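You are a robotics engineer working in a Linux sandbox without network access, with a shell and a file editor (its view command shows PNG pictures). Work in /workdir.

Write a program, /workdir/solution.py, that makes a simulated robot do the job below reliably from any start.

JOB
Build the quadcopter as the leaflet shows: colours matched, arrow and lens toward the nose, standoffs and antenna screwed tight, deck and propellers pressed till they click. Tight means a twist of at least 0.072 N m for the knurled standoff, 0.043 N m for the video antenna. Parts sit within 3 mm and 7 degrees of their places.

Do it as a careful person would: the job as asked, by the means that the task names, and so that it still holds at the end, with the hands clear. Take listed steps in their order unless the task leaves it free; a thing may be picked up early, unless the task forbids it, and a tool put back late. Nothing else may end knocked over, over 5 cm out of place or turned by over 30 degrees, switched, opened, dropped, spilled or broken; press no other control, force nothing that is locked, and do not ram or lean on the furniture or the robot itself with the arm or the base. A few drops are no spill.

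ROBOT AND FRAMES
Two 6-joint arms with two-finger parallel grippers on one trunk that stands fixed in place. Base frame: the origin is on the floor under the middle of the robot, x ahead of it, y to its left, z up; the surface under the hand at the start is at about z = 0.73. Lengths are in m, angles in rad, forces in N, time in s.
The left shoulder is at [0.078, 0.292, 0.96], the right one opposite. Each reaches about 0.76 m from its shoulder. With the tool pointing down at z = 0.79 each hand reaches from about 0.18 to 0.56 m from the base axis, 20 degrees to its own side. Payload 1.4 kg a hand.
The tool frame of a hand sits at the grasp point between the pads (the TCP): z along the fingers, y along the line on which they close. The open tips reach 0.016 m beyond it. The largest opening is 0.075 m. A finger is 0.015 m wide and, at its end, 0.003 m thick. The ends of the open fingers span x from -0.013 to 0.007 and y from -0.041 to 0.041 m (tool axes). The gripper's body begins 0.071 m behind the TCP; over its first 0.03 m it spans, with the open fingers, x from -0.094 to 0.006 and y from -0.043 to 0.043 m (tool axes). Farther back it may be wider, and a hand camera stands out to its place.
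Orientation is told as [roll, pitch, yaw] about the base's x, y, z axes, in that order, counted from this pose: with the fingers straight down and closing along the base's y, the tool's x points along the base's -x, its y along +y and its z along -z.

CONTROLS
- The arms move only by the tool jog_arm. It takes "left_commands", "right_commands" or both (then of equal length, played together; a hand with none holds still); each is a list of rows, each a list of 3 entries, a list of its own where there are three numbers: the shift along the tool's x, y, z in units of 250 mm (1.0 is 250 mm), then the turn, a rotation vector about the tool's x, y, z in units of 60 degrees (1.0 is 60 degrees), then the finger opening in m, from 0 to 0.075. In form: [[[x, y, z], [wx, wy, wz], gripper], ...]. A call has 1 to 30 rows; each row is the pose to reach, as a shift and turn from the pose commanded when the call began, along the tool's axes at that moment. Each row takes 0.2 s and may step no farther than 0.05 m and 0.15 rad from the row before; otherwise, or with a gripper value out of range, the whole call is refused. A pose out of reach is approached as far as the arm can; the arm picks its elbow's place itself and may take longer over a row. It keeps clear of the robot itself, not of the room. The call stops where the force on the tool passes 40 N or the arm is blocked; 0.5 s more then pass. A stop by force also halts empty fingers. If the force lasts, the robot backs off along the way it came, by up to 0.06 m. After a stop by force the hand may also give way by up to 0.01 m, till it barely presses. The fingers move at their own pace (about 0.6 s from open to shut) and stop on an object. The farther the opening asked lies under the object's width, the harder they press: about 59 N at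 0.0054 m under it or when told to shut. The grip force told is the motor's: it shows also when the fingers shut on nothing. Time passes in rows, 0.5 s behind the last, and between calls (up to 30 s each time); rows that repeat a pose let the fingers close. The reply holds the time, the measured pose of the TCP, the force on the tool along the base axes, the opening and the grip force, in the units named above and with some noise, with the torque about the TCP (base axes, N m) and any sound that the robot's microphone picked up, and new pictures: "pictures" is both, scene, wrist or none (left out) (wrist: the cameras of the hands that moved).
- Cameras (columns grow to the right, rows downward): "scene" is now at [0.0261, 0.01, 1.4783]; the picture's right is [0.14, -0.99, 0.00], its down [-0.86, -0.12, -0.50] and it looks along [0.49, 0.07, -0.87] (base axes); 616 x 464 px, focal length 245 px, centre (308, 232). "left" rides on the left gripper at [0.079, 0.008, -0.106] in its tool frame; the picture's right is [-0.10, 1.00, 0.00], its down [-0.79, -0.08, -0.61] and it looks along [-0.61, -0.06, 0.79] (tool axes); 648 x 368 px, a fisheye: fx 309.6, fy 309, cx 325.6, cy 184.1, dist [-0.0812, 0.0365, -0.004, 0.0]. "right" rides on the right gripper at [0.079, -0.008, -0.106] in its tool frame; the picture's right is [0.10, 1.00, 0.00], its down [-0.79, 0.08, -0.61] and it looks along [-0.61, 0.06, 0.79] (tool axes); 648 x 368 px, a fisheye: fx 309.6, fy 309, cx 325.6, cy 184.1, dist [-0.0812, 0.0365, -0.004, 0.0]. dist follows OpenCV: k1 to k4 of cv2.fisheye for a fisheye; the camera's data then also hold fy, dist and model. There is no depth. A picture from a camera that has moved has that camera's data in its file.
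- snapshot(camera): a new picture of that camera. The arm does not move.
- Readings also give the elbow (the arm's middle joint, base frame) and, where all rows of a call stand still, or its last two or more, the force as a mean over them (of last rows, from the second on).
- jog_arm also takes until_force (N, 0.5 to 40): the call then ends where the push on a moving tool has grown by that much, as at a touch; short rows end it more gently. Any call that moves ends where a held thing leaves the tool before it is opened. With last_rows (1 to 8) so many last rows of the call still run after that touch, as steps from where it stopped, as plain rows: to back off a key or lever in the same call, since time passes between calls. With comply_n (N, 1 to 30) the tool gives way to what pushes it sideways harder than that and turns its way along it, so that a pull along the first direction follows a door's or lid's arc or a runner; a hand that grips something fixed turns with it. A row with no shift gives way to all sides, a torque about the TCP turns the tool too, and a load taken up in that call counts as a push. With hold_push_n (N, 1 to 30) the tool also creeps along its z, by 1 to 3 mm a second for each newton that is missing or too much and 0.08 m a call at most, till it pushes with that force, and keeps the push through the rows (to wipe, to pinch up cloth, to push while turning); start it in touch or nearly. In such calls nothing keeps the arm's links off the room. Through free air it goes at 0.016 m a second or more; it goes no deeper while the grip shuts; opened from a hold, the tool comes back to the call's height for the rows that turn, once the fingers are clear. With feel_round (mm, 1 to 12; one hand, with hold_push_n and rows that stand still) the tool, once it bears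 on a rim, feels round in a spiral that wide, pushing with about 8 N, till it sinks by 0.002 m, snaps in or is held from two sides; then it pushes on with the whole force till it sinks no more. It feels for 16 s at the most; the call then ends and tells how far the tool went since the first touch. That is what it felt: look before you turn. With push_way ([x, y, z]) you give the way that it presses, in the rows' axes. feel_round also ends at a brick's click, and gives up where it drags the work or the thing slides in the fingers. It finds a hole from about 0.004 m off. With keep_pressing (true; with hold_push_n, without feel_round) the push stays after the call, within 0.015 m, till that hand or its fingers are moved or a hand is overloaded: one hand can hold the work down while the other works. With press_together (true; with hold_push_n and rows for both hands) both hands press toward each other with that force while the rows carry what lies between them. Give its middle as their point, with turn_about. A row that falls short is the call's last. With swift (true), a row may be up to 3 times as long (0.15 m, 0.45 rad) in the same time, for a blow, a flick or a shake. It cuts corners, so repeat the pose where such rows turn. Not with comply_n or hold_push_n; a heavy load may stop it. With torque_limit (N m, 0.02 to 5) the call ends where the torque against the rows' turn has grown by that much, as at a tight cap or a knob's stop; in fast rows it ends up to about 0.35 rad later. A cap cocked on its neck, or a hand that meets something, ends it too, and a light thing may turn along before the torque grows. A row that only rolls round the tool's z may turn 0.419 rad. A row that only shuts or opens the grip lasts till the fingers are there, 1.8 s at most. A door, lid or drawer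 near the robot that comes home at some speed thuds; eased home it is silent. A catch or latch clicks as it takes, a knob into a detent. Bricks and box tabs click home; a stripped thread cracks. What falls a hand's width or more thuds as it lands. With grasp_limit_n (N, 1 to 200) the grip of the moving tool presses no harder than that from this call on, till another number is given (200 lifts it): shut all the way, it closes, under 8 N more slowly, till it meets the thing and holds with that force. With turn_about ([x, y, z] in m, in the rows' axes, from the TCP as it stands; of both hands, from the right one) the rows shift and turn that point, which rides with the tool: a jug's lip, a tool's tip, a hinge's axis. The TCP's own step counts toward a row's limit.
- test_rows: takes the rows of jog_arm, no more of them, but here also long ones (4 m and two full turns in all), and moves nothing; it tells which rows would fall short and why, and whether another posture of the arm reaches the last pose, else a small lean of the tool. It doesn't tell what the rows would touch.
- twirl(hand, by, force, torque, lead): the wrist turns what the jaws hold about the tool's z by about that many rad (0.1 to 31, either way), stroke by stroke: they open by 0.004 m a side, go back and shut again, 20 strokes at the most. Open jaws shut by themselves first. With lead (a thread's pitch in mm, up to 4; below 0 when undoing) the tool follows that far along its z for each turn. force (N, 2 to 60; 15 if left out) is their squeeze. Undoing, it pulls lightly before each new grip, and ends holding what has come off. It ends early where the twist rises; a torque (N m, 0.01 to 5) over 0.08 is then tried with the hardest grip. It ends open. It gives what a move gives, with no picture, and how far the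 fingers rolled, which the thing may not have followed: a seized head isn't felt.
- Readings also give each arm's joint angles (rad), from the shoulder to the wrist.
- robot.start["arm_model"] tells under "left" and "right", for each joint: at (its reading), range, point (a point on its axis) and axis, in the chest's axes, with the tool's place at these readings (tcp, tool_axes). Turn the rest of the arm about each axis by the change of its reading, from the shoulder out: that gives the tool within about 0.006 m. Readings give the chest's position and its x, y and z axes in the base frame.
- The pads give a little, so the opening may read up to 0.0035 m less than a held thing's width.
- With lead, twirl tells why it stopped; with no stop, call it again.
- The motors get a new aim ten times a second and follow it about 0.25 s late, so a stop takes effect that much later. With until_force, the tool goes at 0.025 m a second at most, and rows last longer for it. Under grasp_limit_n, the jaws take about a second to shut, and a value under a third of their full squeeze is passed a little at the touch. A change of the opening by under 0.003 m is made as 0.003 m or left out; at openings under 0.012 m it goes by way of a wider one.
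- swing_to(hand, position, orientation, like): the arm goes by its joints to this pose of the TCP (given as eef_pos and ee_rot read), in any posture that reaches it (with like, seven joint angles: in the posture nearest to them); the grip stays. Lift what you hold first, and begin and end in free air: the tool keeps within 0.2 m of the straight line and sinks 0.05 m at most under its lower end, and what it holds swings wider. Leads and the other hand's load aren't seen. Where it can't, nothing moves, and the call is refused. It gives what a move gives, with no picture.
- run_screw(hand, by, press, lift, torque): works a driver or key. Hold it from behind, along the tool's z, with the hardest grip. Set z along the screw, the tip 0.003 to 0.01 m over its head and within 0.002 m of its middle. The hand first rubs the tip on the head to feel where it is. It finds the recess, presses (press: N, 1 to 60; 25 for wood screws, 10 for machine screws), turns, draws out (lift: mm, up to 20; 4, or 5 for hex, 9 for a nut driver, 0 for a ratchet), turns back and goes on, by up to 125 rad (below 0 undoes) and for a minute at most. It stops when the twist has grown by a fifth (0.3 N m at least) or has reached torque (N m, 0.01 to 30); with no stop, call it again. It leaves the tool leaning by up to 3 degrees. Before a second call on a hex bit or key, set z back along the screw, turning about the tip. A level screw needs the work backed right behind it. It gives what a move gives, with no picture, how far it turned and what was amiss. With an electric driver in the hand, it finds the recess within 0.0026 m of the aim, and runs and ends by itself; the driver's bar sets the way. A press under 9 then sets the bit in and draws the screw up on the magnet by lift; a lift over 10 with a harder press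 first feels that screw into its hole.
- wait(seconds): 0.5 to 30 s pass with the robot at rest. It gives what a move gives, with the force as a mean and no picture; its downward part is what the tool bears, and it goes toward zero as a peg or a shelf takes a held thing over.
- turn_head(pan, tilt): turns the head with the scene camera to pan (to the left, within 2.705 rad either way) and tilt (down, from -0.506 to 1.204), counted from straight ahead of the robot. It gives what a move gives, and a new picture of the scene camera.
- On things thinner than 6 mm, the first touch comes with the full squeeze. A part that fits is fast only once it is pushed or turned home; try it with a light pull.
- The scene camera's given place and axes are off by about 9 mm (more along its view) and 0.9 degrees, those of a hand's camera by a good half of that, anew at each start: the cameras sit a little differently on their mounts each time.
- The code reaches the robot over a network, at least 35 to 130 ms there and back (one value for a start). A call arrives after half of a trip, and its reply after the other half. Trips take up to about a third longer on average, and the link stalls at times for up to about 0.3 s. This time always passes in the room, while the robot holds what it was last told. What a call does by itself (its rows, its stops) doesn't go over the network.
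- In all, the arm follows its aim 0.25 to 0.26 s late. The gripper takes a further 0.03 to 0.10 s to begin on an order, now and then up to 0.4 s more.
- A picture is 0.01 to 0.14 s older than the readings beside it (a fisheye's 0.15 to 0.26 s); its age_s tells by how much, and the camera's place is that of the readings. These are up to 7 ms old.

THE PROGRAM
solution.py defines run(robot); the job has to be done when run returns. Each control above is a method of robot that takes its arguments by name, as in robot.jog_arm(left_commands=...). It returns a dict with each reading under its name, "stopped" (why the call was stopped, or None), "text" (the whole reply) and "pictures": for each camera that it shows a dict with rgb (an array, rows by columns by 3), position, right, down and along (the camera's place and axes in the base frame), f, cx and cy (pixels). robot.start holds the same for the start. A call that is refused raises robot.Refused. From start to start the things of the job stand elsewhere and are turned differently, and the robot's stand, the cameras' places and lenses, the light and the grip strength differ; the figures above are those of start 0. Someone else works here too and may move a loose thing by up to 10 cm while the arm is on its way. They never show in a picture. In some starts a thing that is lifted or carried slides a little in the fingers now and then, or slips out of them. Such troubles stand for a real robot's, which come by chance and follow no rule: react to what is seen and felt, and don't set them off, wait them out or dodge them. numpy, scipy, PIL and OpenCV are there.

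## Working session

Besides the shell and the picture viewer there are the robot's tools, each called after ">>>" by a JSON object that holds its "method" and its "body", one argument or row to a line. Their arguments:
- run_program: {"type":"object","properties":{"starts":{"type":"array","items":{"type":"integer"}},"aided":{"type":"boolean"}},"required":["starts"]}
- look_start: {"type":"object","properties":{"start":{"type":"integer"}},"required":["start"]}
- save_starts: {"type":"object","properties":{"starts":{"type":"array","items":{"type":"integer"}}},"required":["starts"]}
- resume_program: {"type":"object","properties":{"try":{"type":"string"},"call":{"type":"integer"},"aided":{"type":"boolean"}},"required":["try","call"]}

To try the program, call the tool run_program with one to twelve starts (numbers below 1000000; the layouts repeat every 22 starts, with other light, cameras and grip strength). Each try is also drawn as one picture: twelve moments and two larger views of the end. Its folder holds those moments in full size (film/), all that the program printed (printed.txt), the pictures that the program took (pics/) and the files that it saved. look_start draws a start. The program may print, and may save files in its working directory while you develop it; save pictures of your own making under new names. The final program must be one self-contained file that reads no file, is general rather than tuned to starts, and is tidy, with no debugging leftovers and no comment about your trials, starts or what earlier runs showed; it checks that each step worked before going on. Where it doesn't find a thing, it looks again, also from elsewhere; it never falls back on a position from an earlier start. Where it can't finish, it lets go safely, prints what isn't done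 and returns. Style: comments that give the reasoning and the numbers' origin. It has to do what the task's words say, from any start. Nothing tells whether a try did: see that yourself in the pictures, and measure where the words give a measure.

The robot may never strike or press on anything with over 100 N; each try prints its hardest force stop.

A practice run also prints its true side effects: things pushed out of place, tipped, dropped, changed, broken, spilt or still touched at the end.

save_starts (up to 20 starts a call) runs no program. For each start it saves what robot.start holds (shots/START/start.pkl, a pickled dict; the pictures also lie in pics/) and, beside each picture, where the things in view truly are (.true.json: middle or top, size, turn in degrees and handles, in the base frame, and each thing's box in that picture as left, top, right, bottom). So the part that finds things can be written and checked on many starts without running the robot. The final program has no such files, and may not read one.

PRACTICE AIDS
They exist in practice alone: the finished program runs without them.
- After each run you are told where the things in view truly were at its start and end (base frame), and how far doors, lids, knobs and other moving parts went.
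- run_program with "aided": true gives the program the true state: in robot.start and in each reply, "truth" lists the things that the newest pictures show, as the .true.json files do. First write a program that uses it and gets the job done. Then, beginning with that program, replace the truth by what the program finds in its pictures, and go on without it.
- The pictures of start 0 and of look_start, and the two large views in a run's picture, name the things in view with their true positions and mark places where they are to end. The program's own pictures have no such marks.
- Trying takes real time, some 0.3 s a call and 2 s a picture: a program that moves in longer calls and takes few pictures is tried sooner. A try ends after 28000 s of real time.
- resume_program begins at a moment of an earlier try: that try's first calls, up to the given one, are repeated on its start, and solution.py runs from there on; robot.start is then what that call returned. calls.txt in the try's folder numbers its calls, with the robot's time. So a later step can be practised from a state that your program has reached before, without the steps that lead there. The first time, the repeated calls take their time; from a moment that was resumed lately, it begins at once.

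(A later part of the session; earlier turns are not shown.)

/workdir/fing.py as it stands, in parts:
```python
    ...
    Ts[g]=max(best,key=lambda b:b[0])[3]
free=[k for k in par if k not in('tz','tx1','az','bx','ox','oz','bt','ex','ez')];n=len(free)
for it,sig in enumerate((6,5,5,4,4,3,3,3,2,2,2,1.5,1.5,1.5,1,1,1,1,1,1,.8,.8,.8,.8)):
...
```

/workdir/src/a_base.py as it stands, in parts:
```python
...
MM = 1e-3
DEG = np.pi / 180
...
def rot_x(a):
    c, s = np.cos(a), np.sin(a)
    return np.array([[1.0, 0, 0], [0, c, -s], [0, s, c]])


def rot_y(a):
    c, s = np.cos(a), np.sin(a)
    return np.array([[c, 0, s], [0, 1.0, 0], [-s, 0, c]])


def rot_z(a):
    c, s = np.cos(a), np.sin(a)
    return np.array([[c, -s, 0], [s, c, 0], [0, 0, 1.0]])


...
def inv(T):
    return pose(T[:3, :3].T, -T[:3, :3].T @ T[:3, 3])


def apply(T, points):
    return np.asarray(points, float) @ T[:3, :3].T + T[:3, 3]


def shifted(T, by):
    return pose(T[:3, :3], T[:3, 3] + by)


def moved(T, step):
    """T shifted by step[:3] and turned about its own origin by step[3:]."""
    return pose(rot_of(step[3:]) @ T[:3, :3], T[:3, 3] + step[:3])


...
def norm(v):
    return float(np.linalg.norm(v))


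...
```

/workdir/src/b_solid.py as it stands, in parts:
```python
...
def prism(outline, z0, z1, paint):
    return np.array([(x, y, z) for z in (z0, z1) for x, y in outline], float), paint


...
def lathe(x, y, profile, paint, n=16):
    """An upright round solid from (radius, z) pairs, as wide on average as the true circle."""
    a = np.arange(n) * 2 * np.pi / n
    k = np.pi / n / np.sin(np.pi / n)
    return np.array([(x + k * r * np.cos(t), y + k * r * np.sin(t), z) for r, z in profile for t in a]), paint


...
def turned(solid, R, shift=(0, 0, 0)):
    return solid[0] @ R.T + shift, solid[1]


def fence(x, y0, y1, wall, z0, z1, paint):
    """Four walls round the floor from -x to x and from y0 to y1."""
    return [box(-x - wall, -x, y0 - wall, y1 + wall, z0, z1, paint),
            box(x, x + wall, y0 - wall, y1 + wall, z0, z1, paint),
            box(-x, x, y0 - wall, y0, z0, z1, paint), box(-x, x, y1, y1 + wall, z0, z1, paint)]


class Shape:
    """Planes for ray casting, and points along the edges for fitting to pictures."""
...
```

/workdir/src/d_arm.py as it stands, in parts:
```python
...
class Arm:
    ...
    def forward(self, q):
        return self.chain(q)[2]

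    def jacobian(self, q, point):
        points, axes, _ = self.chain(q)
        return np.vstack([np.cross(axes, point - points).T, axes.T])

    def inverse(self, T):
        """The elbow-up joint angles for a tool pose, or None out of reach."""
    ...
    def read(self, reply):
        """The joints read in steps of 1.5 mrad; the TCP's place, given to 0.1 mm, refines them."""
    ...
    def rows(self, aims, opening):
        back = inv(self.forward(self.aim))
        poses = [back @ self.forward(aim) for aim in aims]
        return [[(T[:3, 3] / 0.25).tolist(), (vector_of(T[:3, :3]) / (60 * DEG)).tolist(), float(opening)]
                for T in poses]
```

View /workdir/v/a.png

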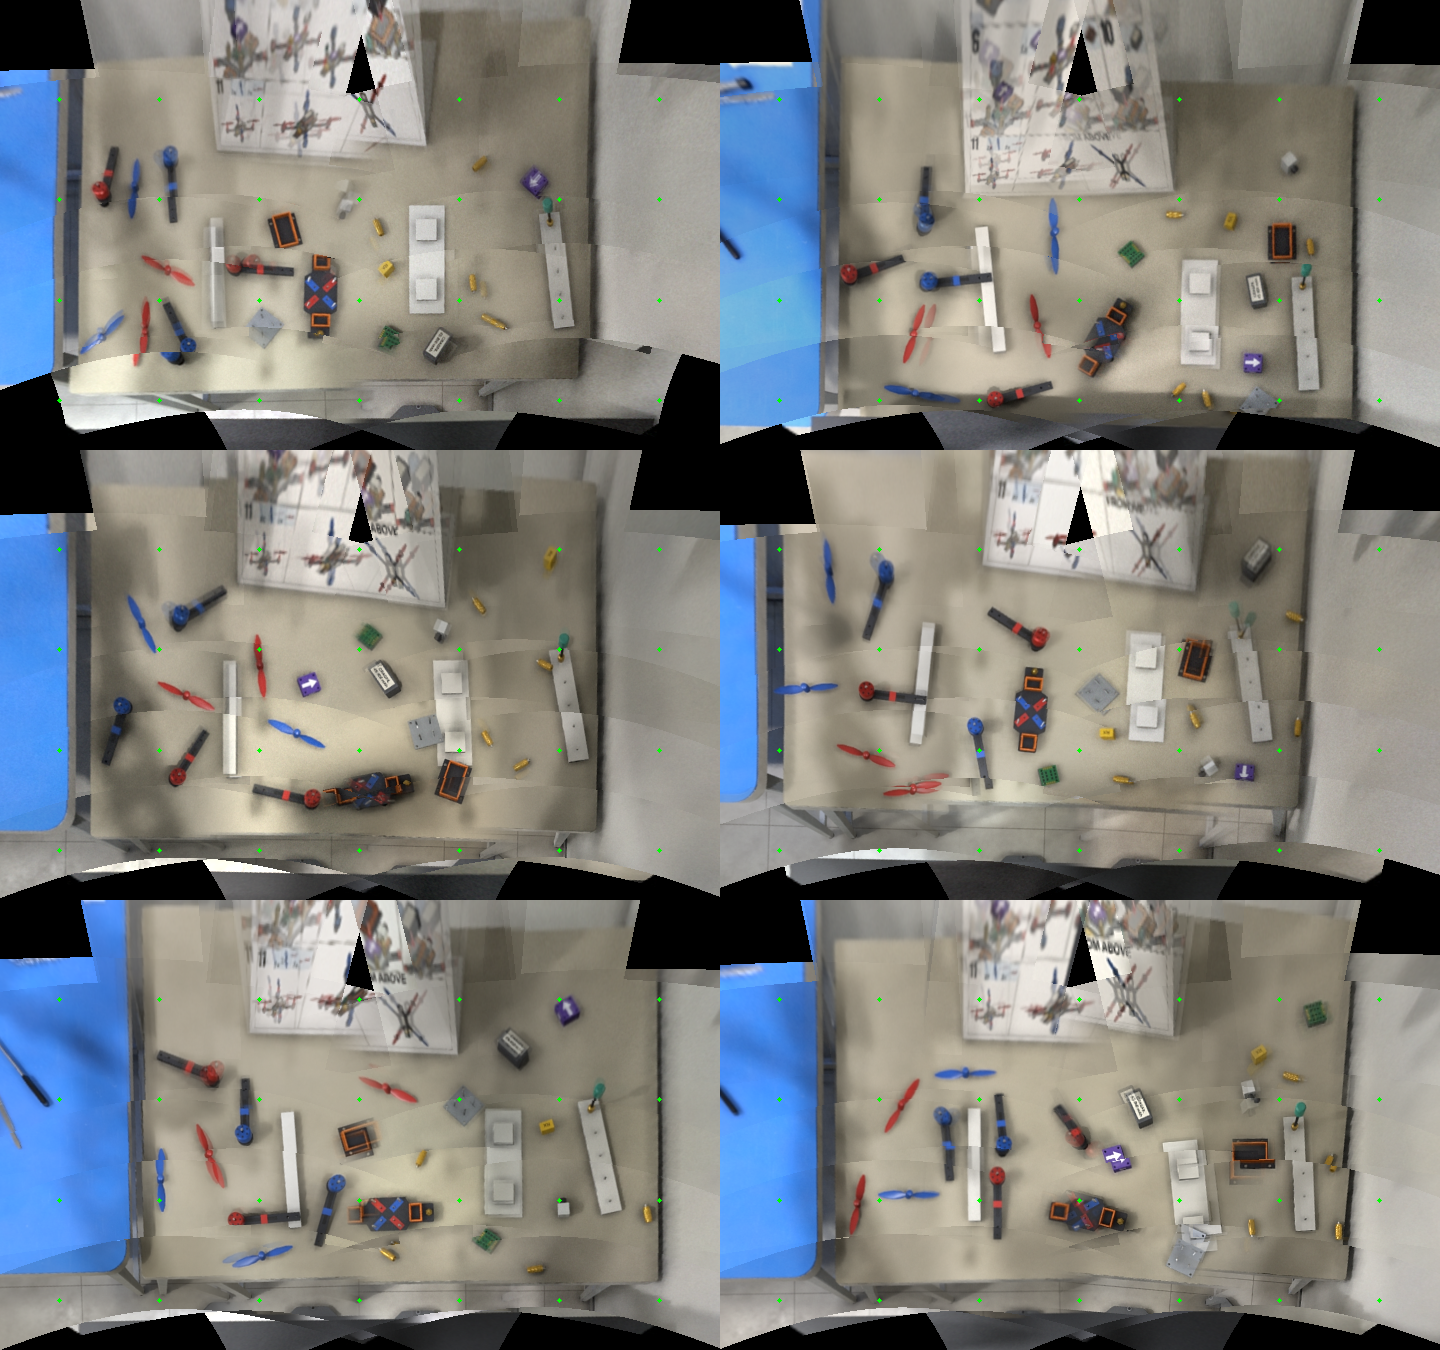

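```bash
cd /workdir; sed -i "s/not in('tz','tx1','az','bx','ox','oz','bt','ex','ez')/not in('tz','tx1','az','bx','ox','oz','bt','ex','ez','cx')/" fing.py; time python3 fing.py | tail -5 | cut -c1-400
```

```text
rms 0.34577772316231525 0.5545890001407983 tx0=-7.40, tx1=6.00, ty=2.67, tiy=0.38, ax=5.67, ay=0.67, az=-60.00, bx=-48.00, by=0.94, bz=-39.17, kx=6.81, ky=22.87, kz=-51.08, ox=6.00, oy=25.80, oz=-60.00, bt=10.00, tz=16.00, cy=6.54, cz=-9.04, cx=6.00, ex=4.50, ez=14.00
[ 0.88   0.156 -0.848 -0.029 -0.315 -0.023] [5.301 3.692 4.533 0.258 0.193 0.237]
12 [11.774 -1.006 -2.919  0.024 -0.272 -0.273]
34 [ 3.863  6.358 -4.523  0.03  -0.264 -0.285]
56 [11.037  3.872 -1.778 -0.809 -0.535  0.313]
real	0m22.522s
user	0m18.965s
sys	0m3.515s
```

View /workdir/v/a.png

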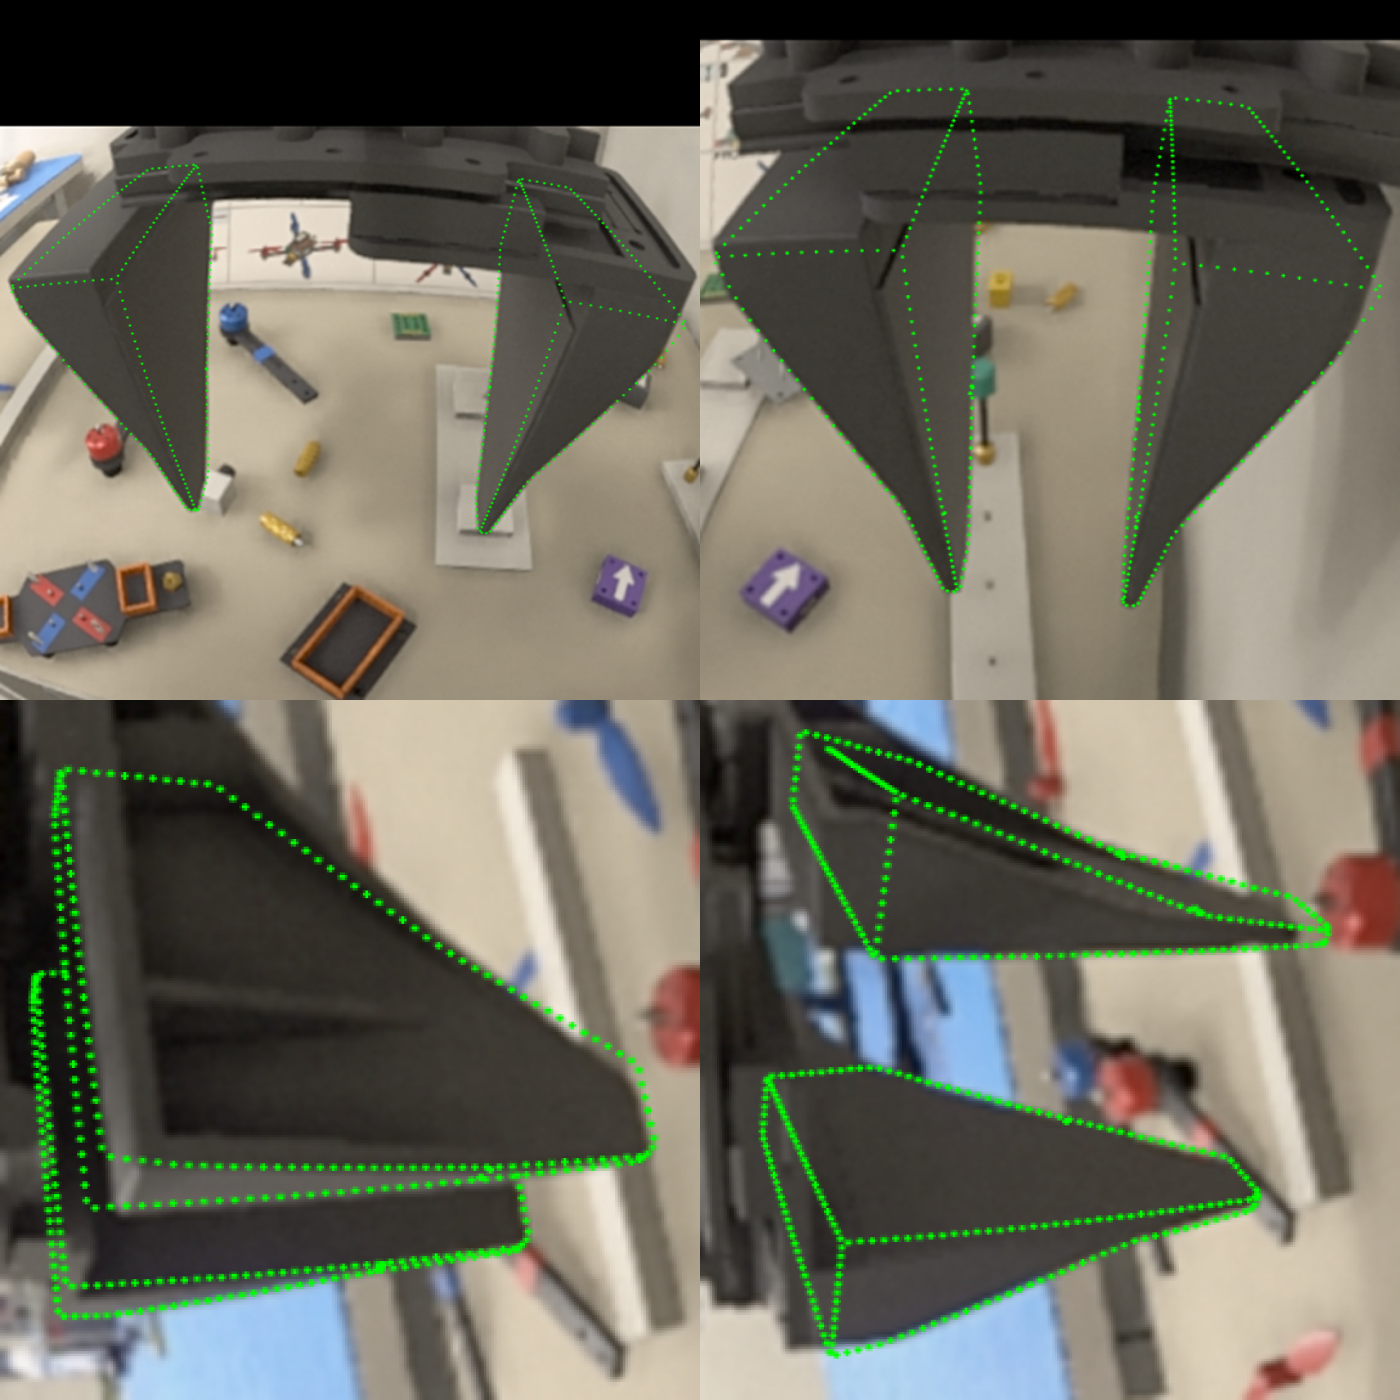

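```bash
cd /workdir; cat > src/c_parts.py <<'E'


# ---------------------------------------------------------------------------
# The things of the job, measured in close pictures (mm). Each has z up as it
# is built in; the frame's nose, the arrow and the lens point along y.
# ---------------------------------------------------------------------------

DIAGONALS = [np.pi / 4 + k * np.pi / 2 for k in range(4)]
PATCHES = ["red", "blue", "red", "blue"]
STUD, PEG, PIN, MOTOR = 33.94, 16.97, 18.38, 127.3  # from the frame's middle, along a diagonal
BED = 14.3  # the frame's upper face


def fourfold(*solids):
    return [turned(solid, rot_z(a)) for a in DIAGONALS for solid in solids]


def post(x, r, z0, z1, paint="steel"):
    return lathe(x, 0, [(r, z0), (r, z1 - 1), (r - 1, z1)], paint, 12)


def hole(x, r, z):
    return rod(x, 0, r, z, z + 0.05, "hole", 12)


def frame_solids():
    body = [(s * x, t * y) for s in (1, -1) for t in (1, -1) for x, y in ((32, 34), (18, 42.5))]
    solids = [prism(body, BED - 3, BED, "black"), box(-18, 18, -88, 78, BED - 3, BED, "black")]
    solids += [turned(box(10, 38.2, -6.15, 6.15, BED, BED + 0.1, paint), rot_z(a))
               for a, paint in zip(DIAGONALS, PATCHES)]
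    solids += fourfold(post(STUD, 2, BED, BED + 16.5), post(PEG, 1.6, BED, BED + 6.3),
                       rod(34.5, 0, 5.7, 0, BED - 3, "hole"))
    solids += [box(-11.6, 11.6, y - 4.7, y + 4.7, 0, BED - 3, "hole") for y in (64, -72)]
    solids += fence(12, 49, 73, 2.5, BED, BED + 9, "orange")[:3] + [box(-12, 12, 73, 75.5, BED, BED + 4.3, "orange")]
    solids += fence(14, -63, -45, 2.5, BED, BED + 8, "orange")
    return solids + [rod(0, -79, 6, BED, BED + 4, "brass"), rod(0, -79, 2.7, BED + 4, BED + 10, "brass", 12)]


def motor_arm_solids(paint):
    """Along x, with the origin where the frame's middle will be."""
    top = BED + 5.2
    return [box(11, MOTOR, -7.95, 7.95, BED, top, "black"), rod(MOTOR, 0, 14.9, BED - 0.3, top - 0.3, "black", 24),
            rod(MOTOR, 0, 13.4, top - 0.3, 24, "hole", 24),
            lathe(MOTOR, 0, [(13.7, 24), (13.7, 37), (11.5, 39.1)], paint, 24), post(MOTOR, 2, 39.1, 47),
            box(71.9, 84.2, -8.4, 8.4, BED - 0.45, top + 0.45, paint), hole(PEG, 2.2, top), hole(STUD, 2.2, top),
            lathe(MOTOR, 0, [(8.5, -0.3), (11.1, BED - 0.3)], "hole")]


def propeller_solids(paint, twist):
    blade = np.array([(x, s * w, 3.44 + s * w * twist + d) for x, w in ((5.6, 4.1), (27.7, 8), (50, 5.9), (62, 1.95))
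                      for s in (1, -1) for d in (-0.6, 0.6)]), paint
    return [lathe(0, 0, [(6.55, 0), (6.55, 12), (5.6, 15.2), (3.1, 17.3)], paint), blade, turned(blade, rot_z(np.pi))]


def battery_solids():
    e = 1.6
    body = [(s * (15 - a), t * (30 - b), z) for s in (1, -1) for t in (1, -1)
            for a, b, d in ((0, e, e), (e, 0, e), (e, e, 0)) for z in (d, 27.3 - d)]
    return [(np.array(body), "black"), box(-11.2, 11.2, -23.4, 23.4, 27.3, 27.4, "label")]


def finger_solids(side):
    """One finger in the tool's axes, with its pad at y = 0."""
    kink = [(-25.8, 0.6, -9), (-25.8, 3.6, -9), (6, 0.5, -9), (6, 6.5, -9)]
    tip = [(x, y, z) for x, z in ((-7.4, 16), (4.5, 16), (6, 14)) for y in (0.4, 2.7)]
    back = [(-48, 0.9, -39.2), (-48, 11, -39.2), (-48, 2.4, -60), (-48, 22, -60)]
    root = [(5.7, 0.7, -60), (6.8, 22.9, -51), (6, 25.8, -60)]
    slide = [(x, y, z) for x, z in ((-62, -47), (-95, -54), (-95, -66), (-48, -66)) for y in (0, 20)]
    return [(np.array(points, float) * [1, side, 1], "finger") for points in (tip + kink, kink + back + root, back + slide)]


SHAPES = {
    "frame": Shape(frame_solids()),
    "red arm": Shape(motor_arm_solids("red")),
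    "blue arm": Shape(motor_arm_solids("blue")),
    "clamp plate": Shape([box(-29, 29, -29, 29, 0, 3, "grey")] + fourfold(hole(STUD, 2.2, 3), rod(PIN, 0, 1.3, 3, 25.5, "steel", 12))),
    "standoff": Shape([lathe(0, 0, [(5.4, 0), (6, 0.6), (6, 29.4), (5.4, 30)], "brass"), post(0, 2.3, 30, 36), hole(0, 2.2, -0.05)]),
    "power board": Shape([box(-18, 18, -18, 18, 0, 7.4, "slate"), box(-18, 18, -18, 18, 7.4, 8.8, "green")] + fourfold(hole(PIN, 1.75, 8.8))),
    "flight controller": Shape([box(-18, 18, -18, 18, 0, 11.5, "purple"), box(-3.5, 3.5, -15, 1, 11.5, 11.6, "label"),
                                prism([(-9.8, 1), (9.8, 1), (0, 15.4)], 11.5, 11.6, "label")] + fourfold(hole(PIN, 1.8, 11.5))),
    "receiver": Shape([box(-13, 13, -8, 8, 0, 19, "yellow")]),
    "nose camera": Shape([box(-11, 11, -11, 11, 0, 22.4, "white"), turned(rod(0, 0, 6.4, 11, 22.3, "hole"), rot_x(-np.pi / 2), (0, 0, 12.5))]),
    "antenna": Shape([rod(0, 0, 6, 0, 10, "brass"), rod(0, 0, 2.2, 10, 50, "black", 12), rod(0, 0, 8, 50, 66, "teal")]),
    "deck": Shape([box(-29, 29, -35, 35, 0, 3, "black")] + fence(15.8, -31, 31, 3, 3, 12.6, "orange") + fourfold(hole(STUD, 2.75, 3))),
    "battery": Shape(battery_solids()),
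    "red propeller": Shape(propeller_solids("red", 0.32)),
    "blue propeller": Shape(propeller_solids("blue", -0.32)),
    "bar": Shape([box(-120, 120, -13, 13, 0, 19, "white")], 2.5),
    "stand": Shape([box(-105, 105, -35, 35, 0, 3, "white")] + [box(x - 20, x + 20, -20, 20, 3, 12, "white") for x in (-60, 60)], 2.5),
    "rack": Shape([box(-115, 115, -20, 20, 0, 5, "white")], 2.5),
    "leaflet": Shape([turned(box(0, 1, -210, 210, 0, 297, "white"), rot_y(20 * DEG))], 5),
    "table": Shape([box(-350, 350, -500, 500, -25, 0, "table")], 8),
}
FINGERS = [Shape(finger_solids(side), 1.5) for side in (1, -1)]
PALM = Shape([box(-94, 6, -43, 43, -84, -66, "finger"), rod(-44, 0, 30, -198, -84, "finger")], 8)
E
cat > src/b_paint.py <<'E'


PAINTS = {
    'table':(1,1,1),'black':(.42,.45,.55),'orange':(1.15,.65,.3),'red':(1.2,.4,.42),'blue':(.3,.6,1.2),'steel':(1.1,1.1,1.2),'brass':(1.1,.85,.3),
'grey':(.95,1,1.2),'green':(.3,.7,.55),'purple':(.6,.38,1.),'white':(1.25,1.3,1.45),'yellow':(1.1,.9,.25),'teal':(.4,.95,.95),'hole':(.2,.2,.2),'finger':(.45,.46,.52),'slate':(.55,.58,.7),'label':(1.25,1.3,1.45)}
PAINT_NO = {name: i for i, name in enumerate(PAINTS)}
E
cat > src/e_belief.py <<'E'


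# ---------------------------------------------------------------------------
# One Kalman filter holds the errors of everything that is not known exactly:
# the joints' zeros, the cameras' mounts, and the pose of each thing relative to
# what carries it. So every picture improves the hands' calibration as well.
# ---------------------------------------------------------------------------

TABLE = 0.73


def spread(xy, z, tilt, yaw):
    """A pose's covariance from standard deviations in mm and degrees."""
    return np.diag(np.array([xy * MM, xy * MM, z * MM, tilt * DEG, tilt * DEG, yaw * DEG]) ** 2)


def lever(by):
    """Takes a small motion to the same motion told at a point that lies so far off."""
    A = np.eye(6)
    A[:3, 3:] = np.cross(np.eye(3), by).T
    return A


def twice(R):
    return np.kron(np.eye(2), R)


class Belief:
    def __init__(self):
        self.P = np.zeros((0, 0))
        self.bodies = []

    def enter(self, body, covariance):
        n, m = len(self.P), len(covariance)
        self.P = np.pad(self.P, (0, m))
        self.P[n:, n:] = covariance
        self.bodies.append(body)
        return slice(n, n + m)

    def update(self, H, information, pull):
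        """Takes in a measurement of H x, given as its information matrix and vector."""
        PH = self.P @ H.T
        gain = PH @ np.linalg.inv(np.eye(len(H)) + information @ H @ PH)
        P = self.P - gain @ information @ PH.T
        self.P = (P + P.T) / 2
        step = gain @ pull
        for body in self.bodies:
            body.correct(step[body.index])

    def transform(self, index, rows):
        """The errors at index become rows times all the errors."""
        self.P[index] = rows @ self.P
        self.P[:, index] = self.P @ rows.T


class Body:
    """Something rigid that stands in the room (parent None) or is carried by another body."""

    def __init__(self, belief, parent, local, covariance):
        self.belief, self.parent, self.local = belief, parent, local
        self.index = belief.enter(self, covariance)

    @property
    def pose(self):
        return self.local if self.parent is None else self.parent.pose @ self.local

    def correct(self, step):
        self.local = moved(self.local, step)

    def axes(self):
        return np.eye(6) if self.parent is None else twice(self.parent.pose[:3, :3])

    def motion(self, point):
        """How the errors move this body, at that point and in base axes."""
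        H = np.zeros((6, len(self.belief.P))) if self.parent is None else self.parent.motion(point)
        H[:, self.index] += lever(point - self.pose[:3, 3]) @ self.axes()
        return H

    def attach(self, parent):
        T = self.pose
        H = self.motion(T[:3, 3]) - (0 if parent is None else parent.motion(T[:3, 3]))
        self.parent, self.local = parent, T if parent is None else inv(parent.pose) @ T
        self.belief.transform(self.index, self.axes().T @ H)

    def loosen(self, covariance):
        """It may have moved by that much, in base axes."""
        self.belief.P[self.index, self.index] += self.axes().T @ covariance @ self.axes()

    def put(self, parent, T, covariance):
        """Forgets what was known of the pose."""
        self.parent, self.local = parent, T if parent is None else inv(parent.pose) @ T
        self.belief.P[self.index] = 0
        self.belief.P[:, self.index] = 0
        self.loosen(covariance)


class Thing(Body):
    def __init__(self, belief, kind, T, covariance):
        super().__init__(belief, None, T, covariance)
        self.kind, self.shape = kind, SHAPES[kind]

    @property
    def middle(self):
        return apply(self.pose, self.shape.middle)

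    def pieces(self):
        return [(self.shape, self.pose)]


# The hand cameras' nominal mounts, as the task gives them.
def mount_of(side):
    R = rot_z(-side * 5.6 * DEG) @ rot_y(-37.75 * DEG) @ rot_z(np.pi / 2)
    return pose(R, (0.0795, -side * 0.0078, -0.106))


class Hand:
    """Where a hand truly is: its arm's readings with errors in the joints' zeros and in the
    shoulder's place, and a sway that changes with the posture."""

    ERRORS = np.diag(np.r_[np.array([1, 1, 1, 2, 2, 2]) * DEG, np.array([2, 2, 4]) * MM] ** 2)
    SWAY = spread(0.8, 0.8, 0.35, 0.35)

    def __init__(self, belief, arm):
        self.belief, self.arm, self.name = belief, arm, arm.name
        self.errors = np.zeros(15)
        self.index = belief.enter(self, np.block([[self.ERRORS, np.zeros((9, 6))], [np.zeros((6, 9)), self.SWAY]]))
        self.q, self.gap = arm.q, arm.gap
        self.correct(0)
        self.camera = Body(belief, self, mount_of(arm.side), spread(5, 5, 0.5, 0.5))
        self.white = None

    def correct(self, step):
        self.errors = self.errors + step
        self.pose = self.pose_at(self.q)

    def pose_at(self, q):
        return moved(shifted(self.arm.forward(q + self.errors[:6]), self.errors[6:9]), self.errors[9:])

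    def joints_for(self, T):
        """The readings at which the tool is truly at T, or None."""
        q = self.arm.inverse(shifted(moved(T, -self.errors[9:]), -self.errors[6:9]))
        return None if q is None else q - self.errors[:6]

    def motion(self, point):
        H = np.zeros((6, len(self.belief.P)))
        H[:, self.index] = np.c_[self.arm.jacobian(self.q + self.errors[:6], point), np.eye(6, 3),
                                 lever(point - self.pose[:3, 3])]
        return H

    def stand(self, q, gap):
        travel = norm(q - self.q)
        self.q, self.gap = q, gap
        keep = np.exp(-travel / 3 - (travel / 0.6) ** 2)
        sway = slice(self.index.stop - 6, self.index.stop)
        self.belief.P[sway] *= keep
        self.belief.P[:, sway] *= keep
        self.belief.P[sway, sway] += (1 - keep ** 2) * self.SWAY
        self.errors[9:] *= keep
        self.correct(0)

    def pieces(self):
        fingers = [(shape, self.pose @ pose(None, (0, side * self.gap / 2, 0))) for shape, side in zip(FINGERS, (1, -1))]
        return fingers + [(PALM, self.pose)]
E
python3 - <<'E'
for f in 'a_base b_paint b_solid c_parts d_arm e_belief'.split(): exec(open(f'src/{f}.py').read())
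print(mount_of(1).round(4),mount_of(-1).round(4))
print(lever(np.array([1.,0,0]))@[0,0,0,0,0,1])
print({k:len(s.points) for k,s in SHAPES.items()})
E
```

```text
[[ 0.0976 -0.7869 -0.6093  0.0795]
 [ 0.9952  0.0772  0.0597 -0.0078]
 [ 0.     -0.6122  0.7907 -0.106 ]
 [ 0.      0.      0.      1.    ]] [[-0.0976 -0.7869 -0.6093  0.0795]
 [ 0.9952 -0.0772 -0.0597  0.0078]
 [ 0.     -0.6122  0.7907 -0.106 ]
 [ 0.      0.      0.      1.    ]]
[0. 1. 0. 0. 0. 1.]
{'frame': 5376, 'red arm': 2160, 'blue arm': 2160, 'clamp plate': 1508, 'standoff': 664, 'power board': 604, 'flight controller': 550, 'receiver': 208, 'nose camera': 452, 'antenna': 960, 'deck': 1388, 'battery': 1008, 'red propeller': 820, 'blue propeller': 820, 'bar': 460, 'stand': 740, 'rack': 440, 'leaflet': 576, 'table': 864}
```

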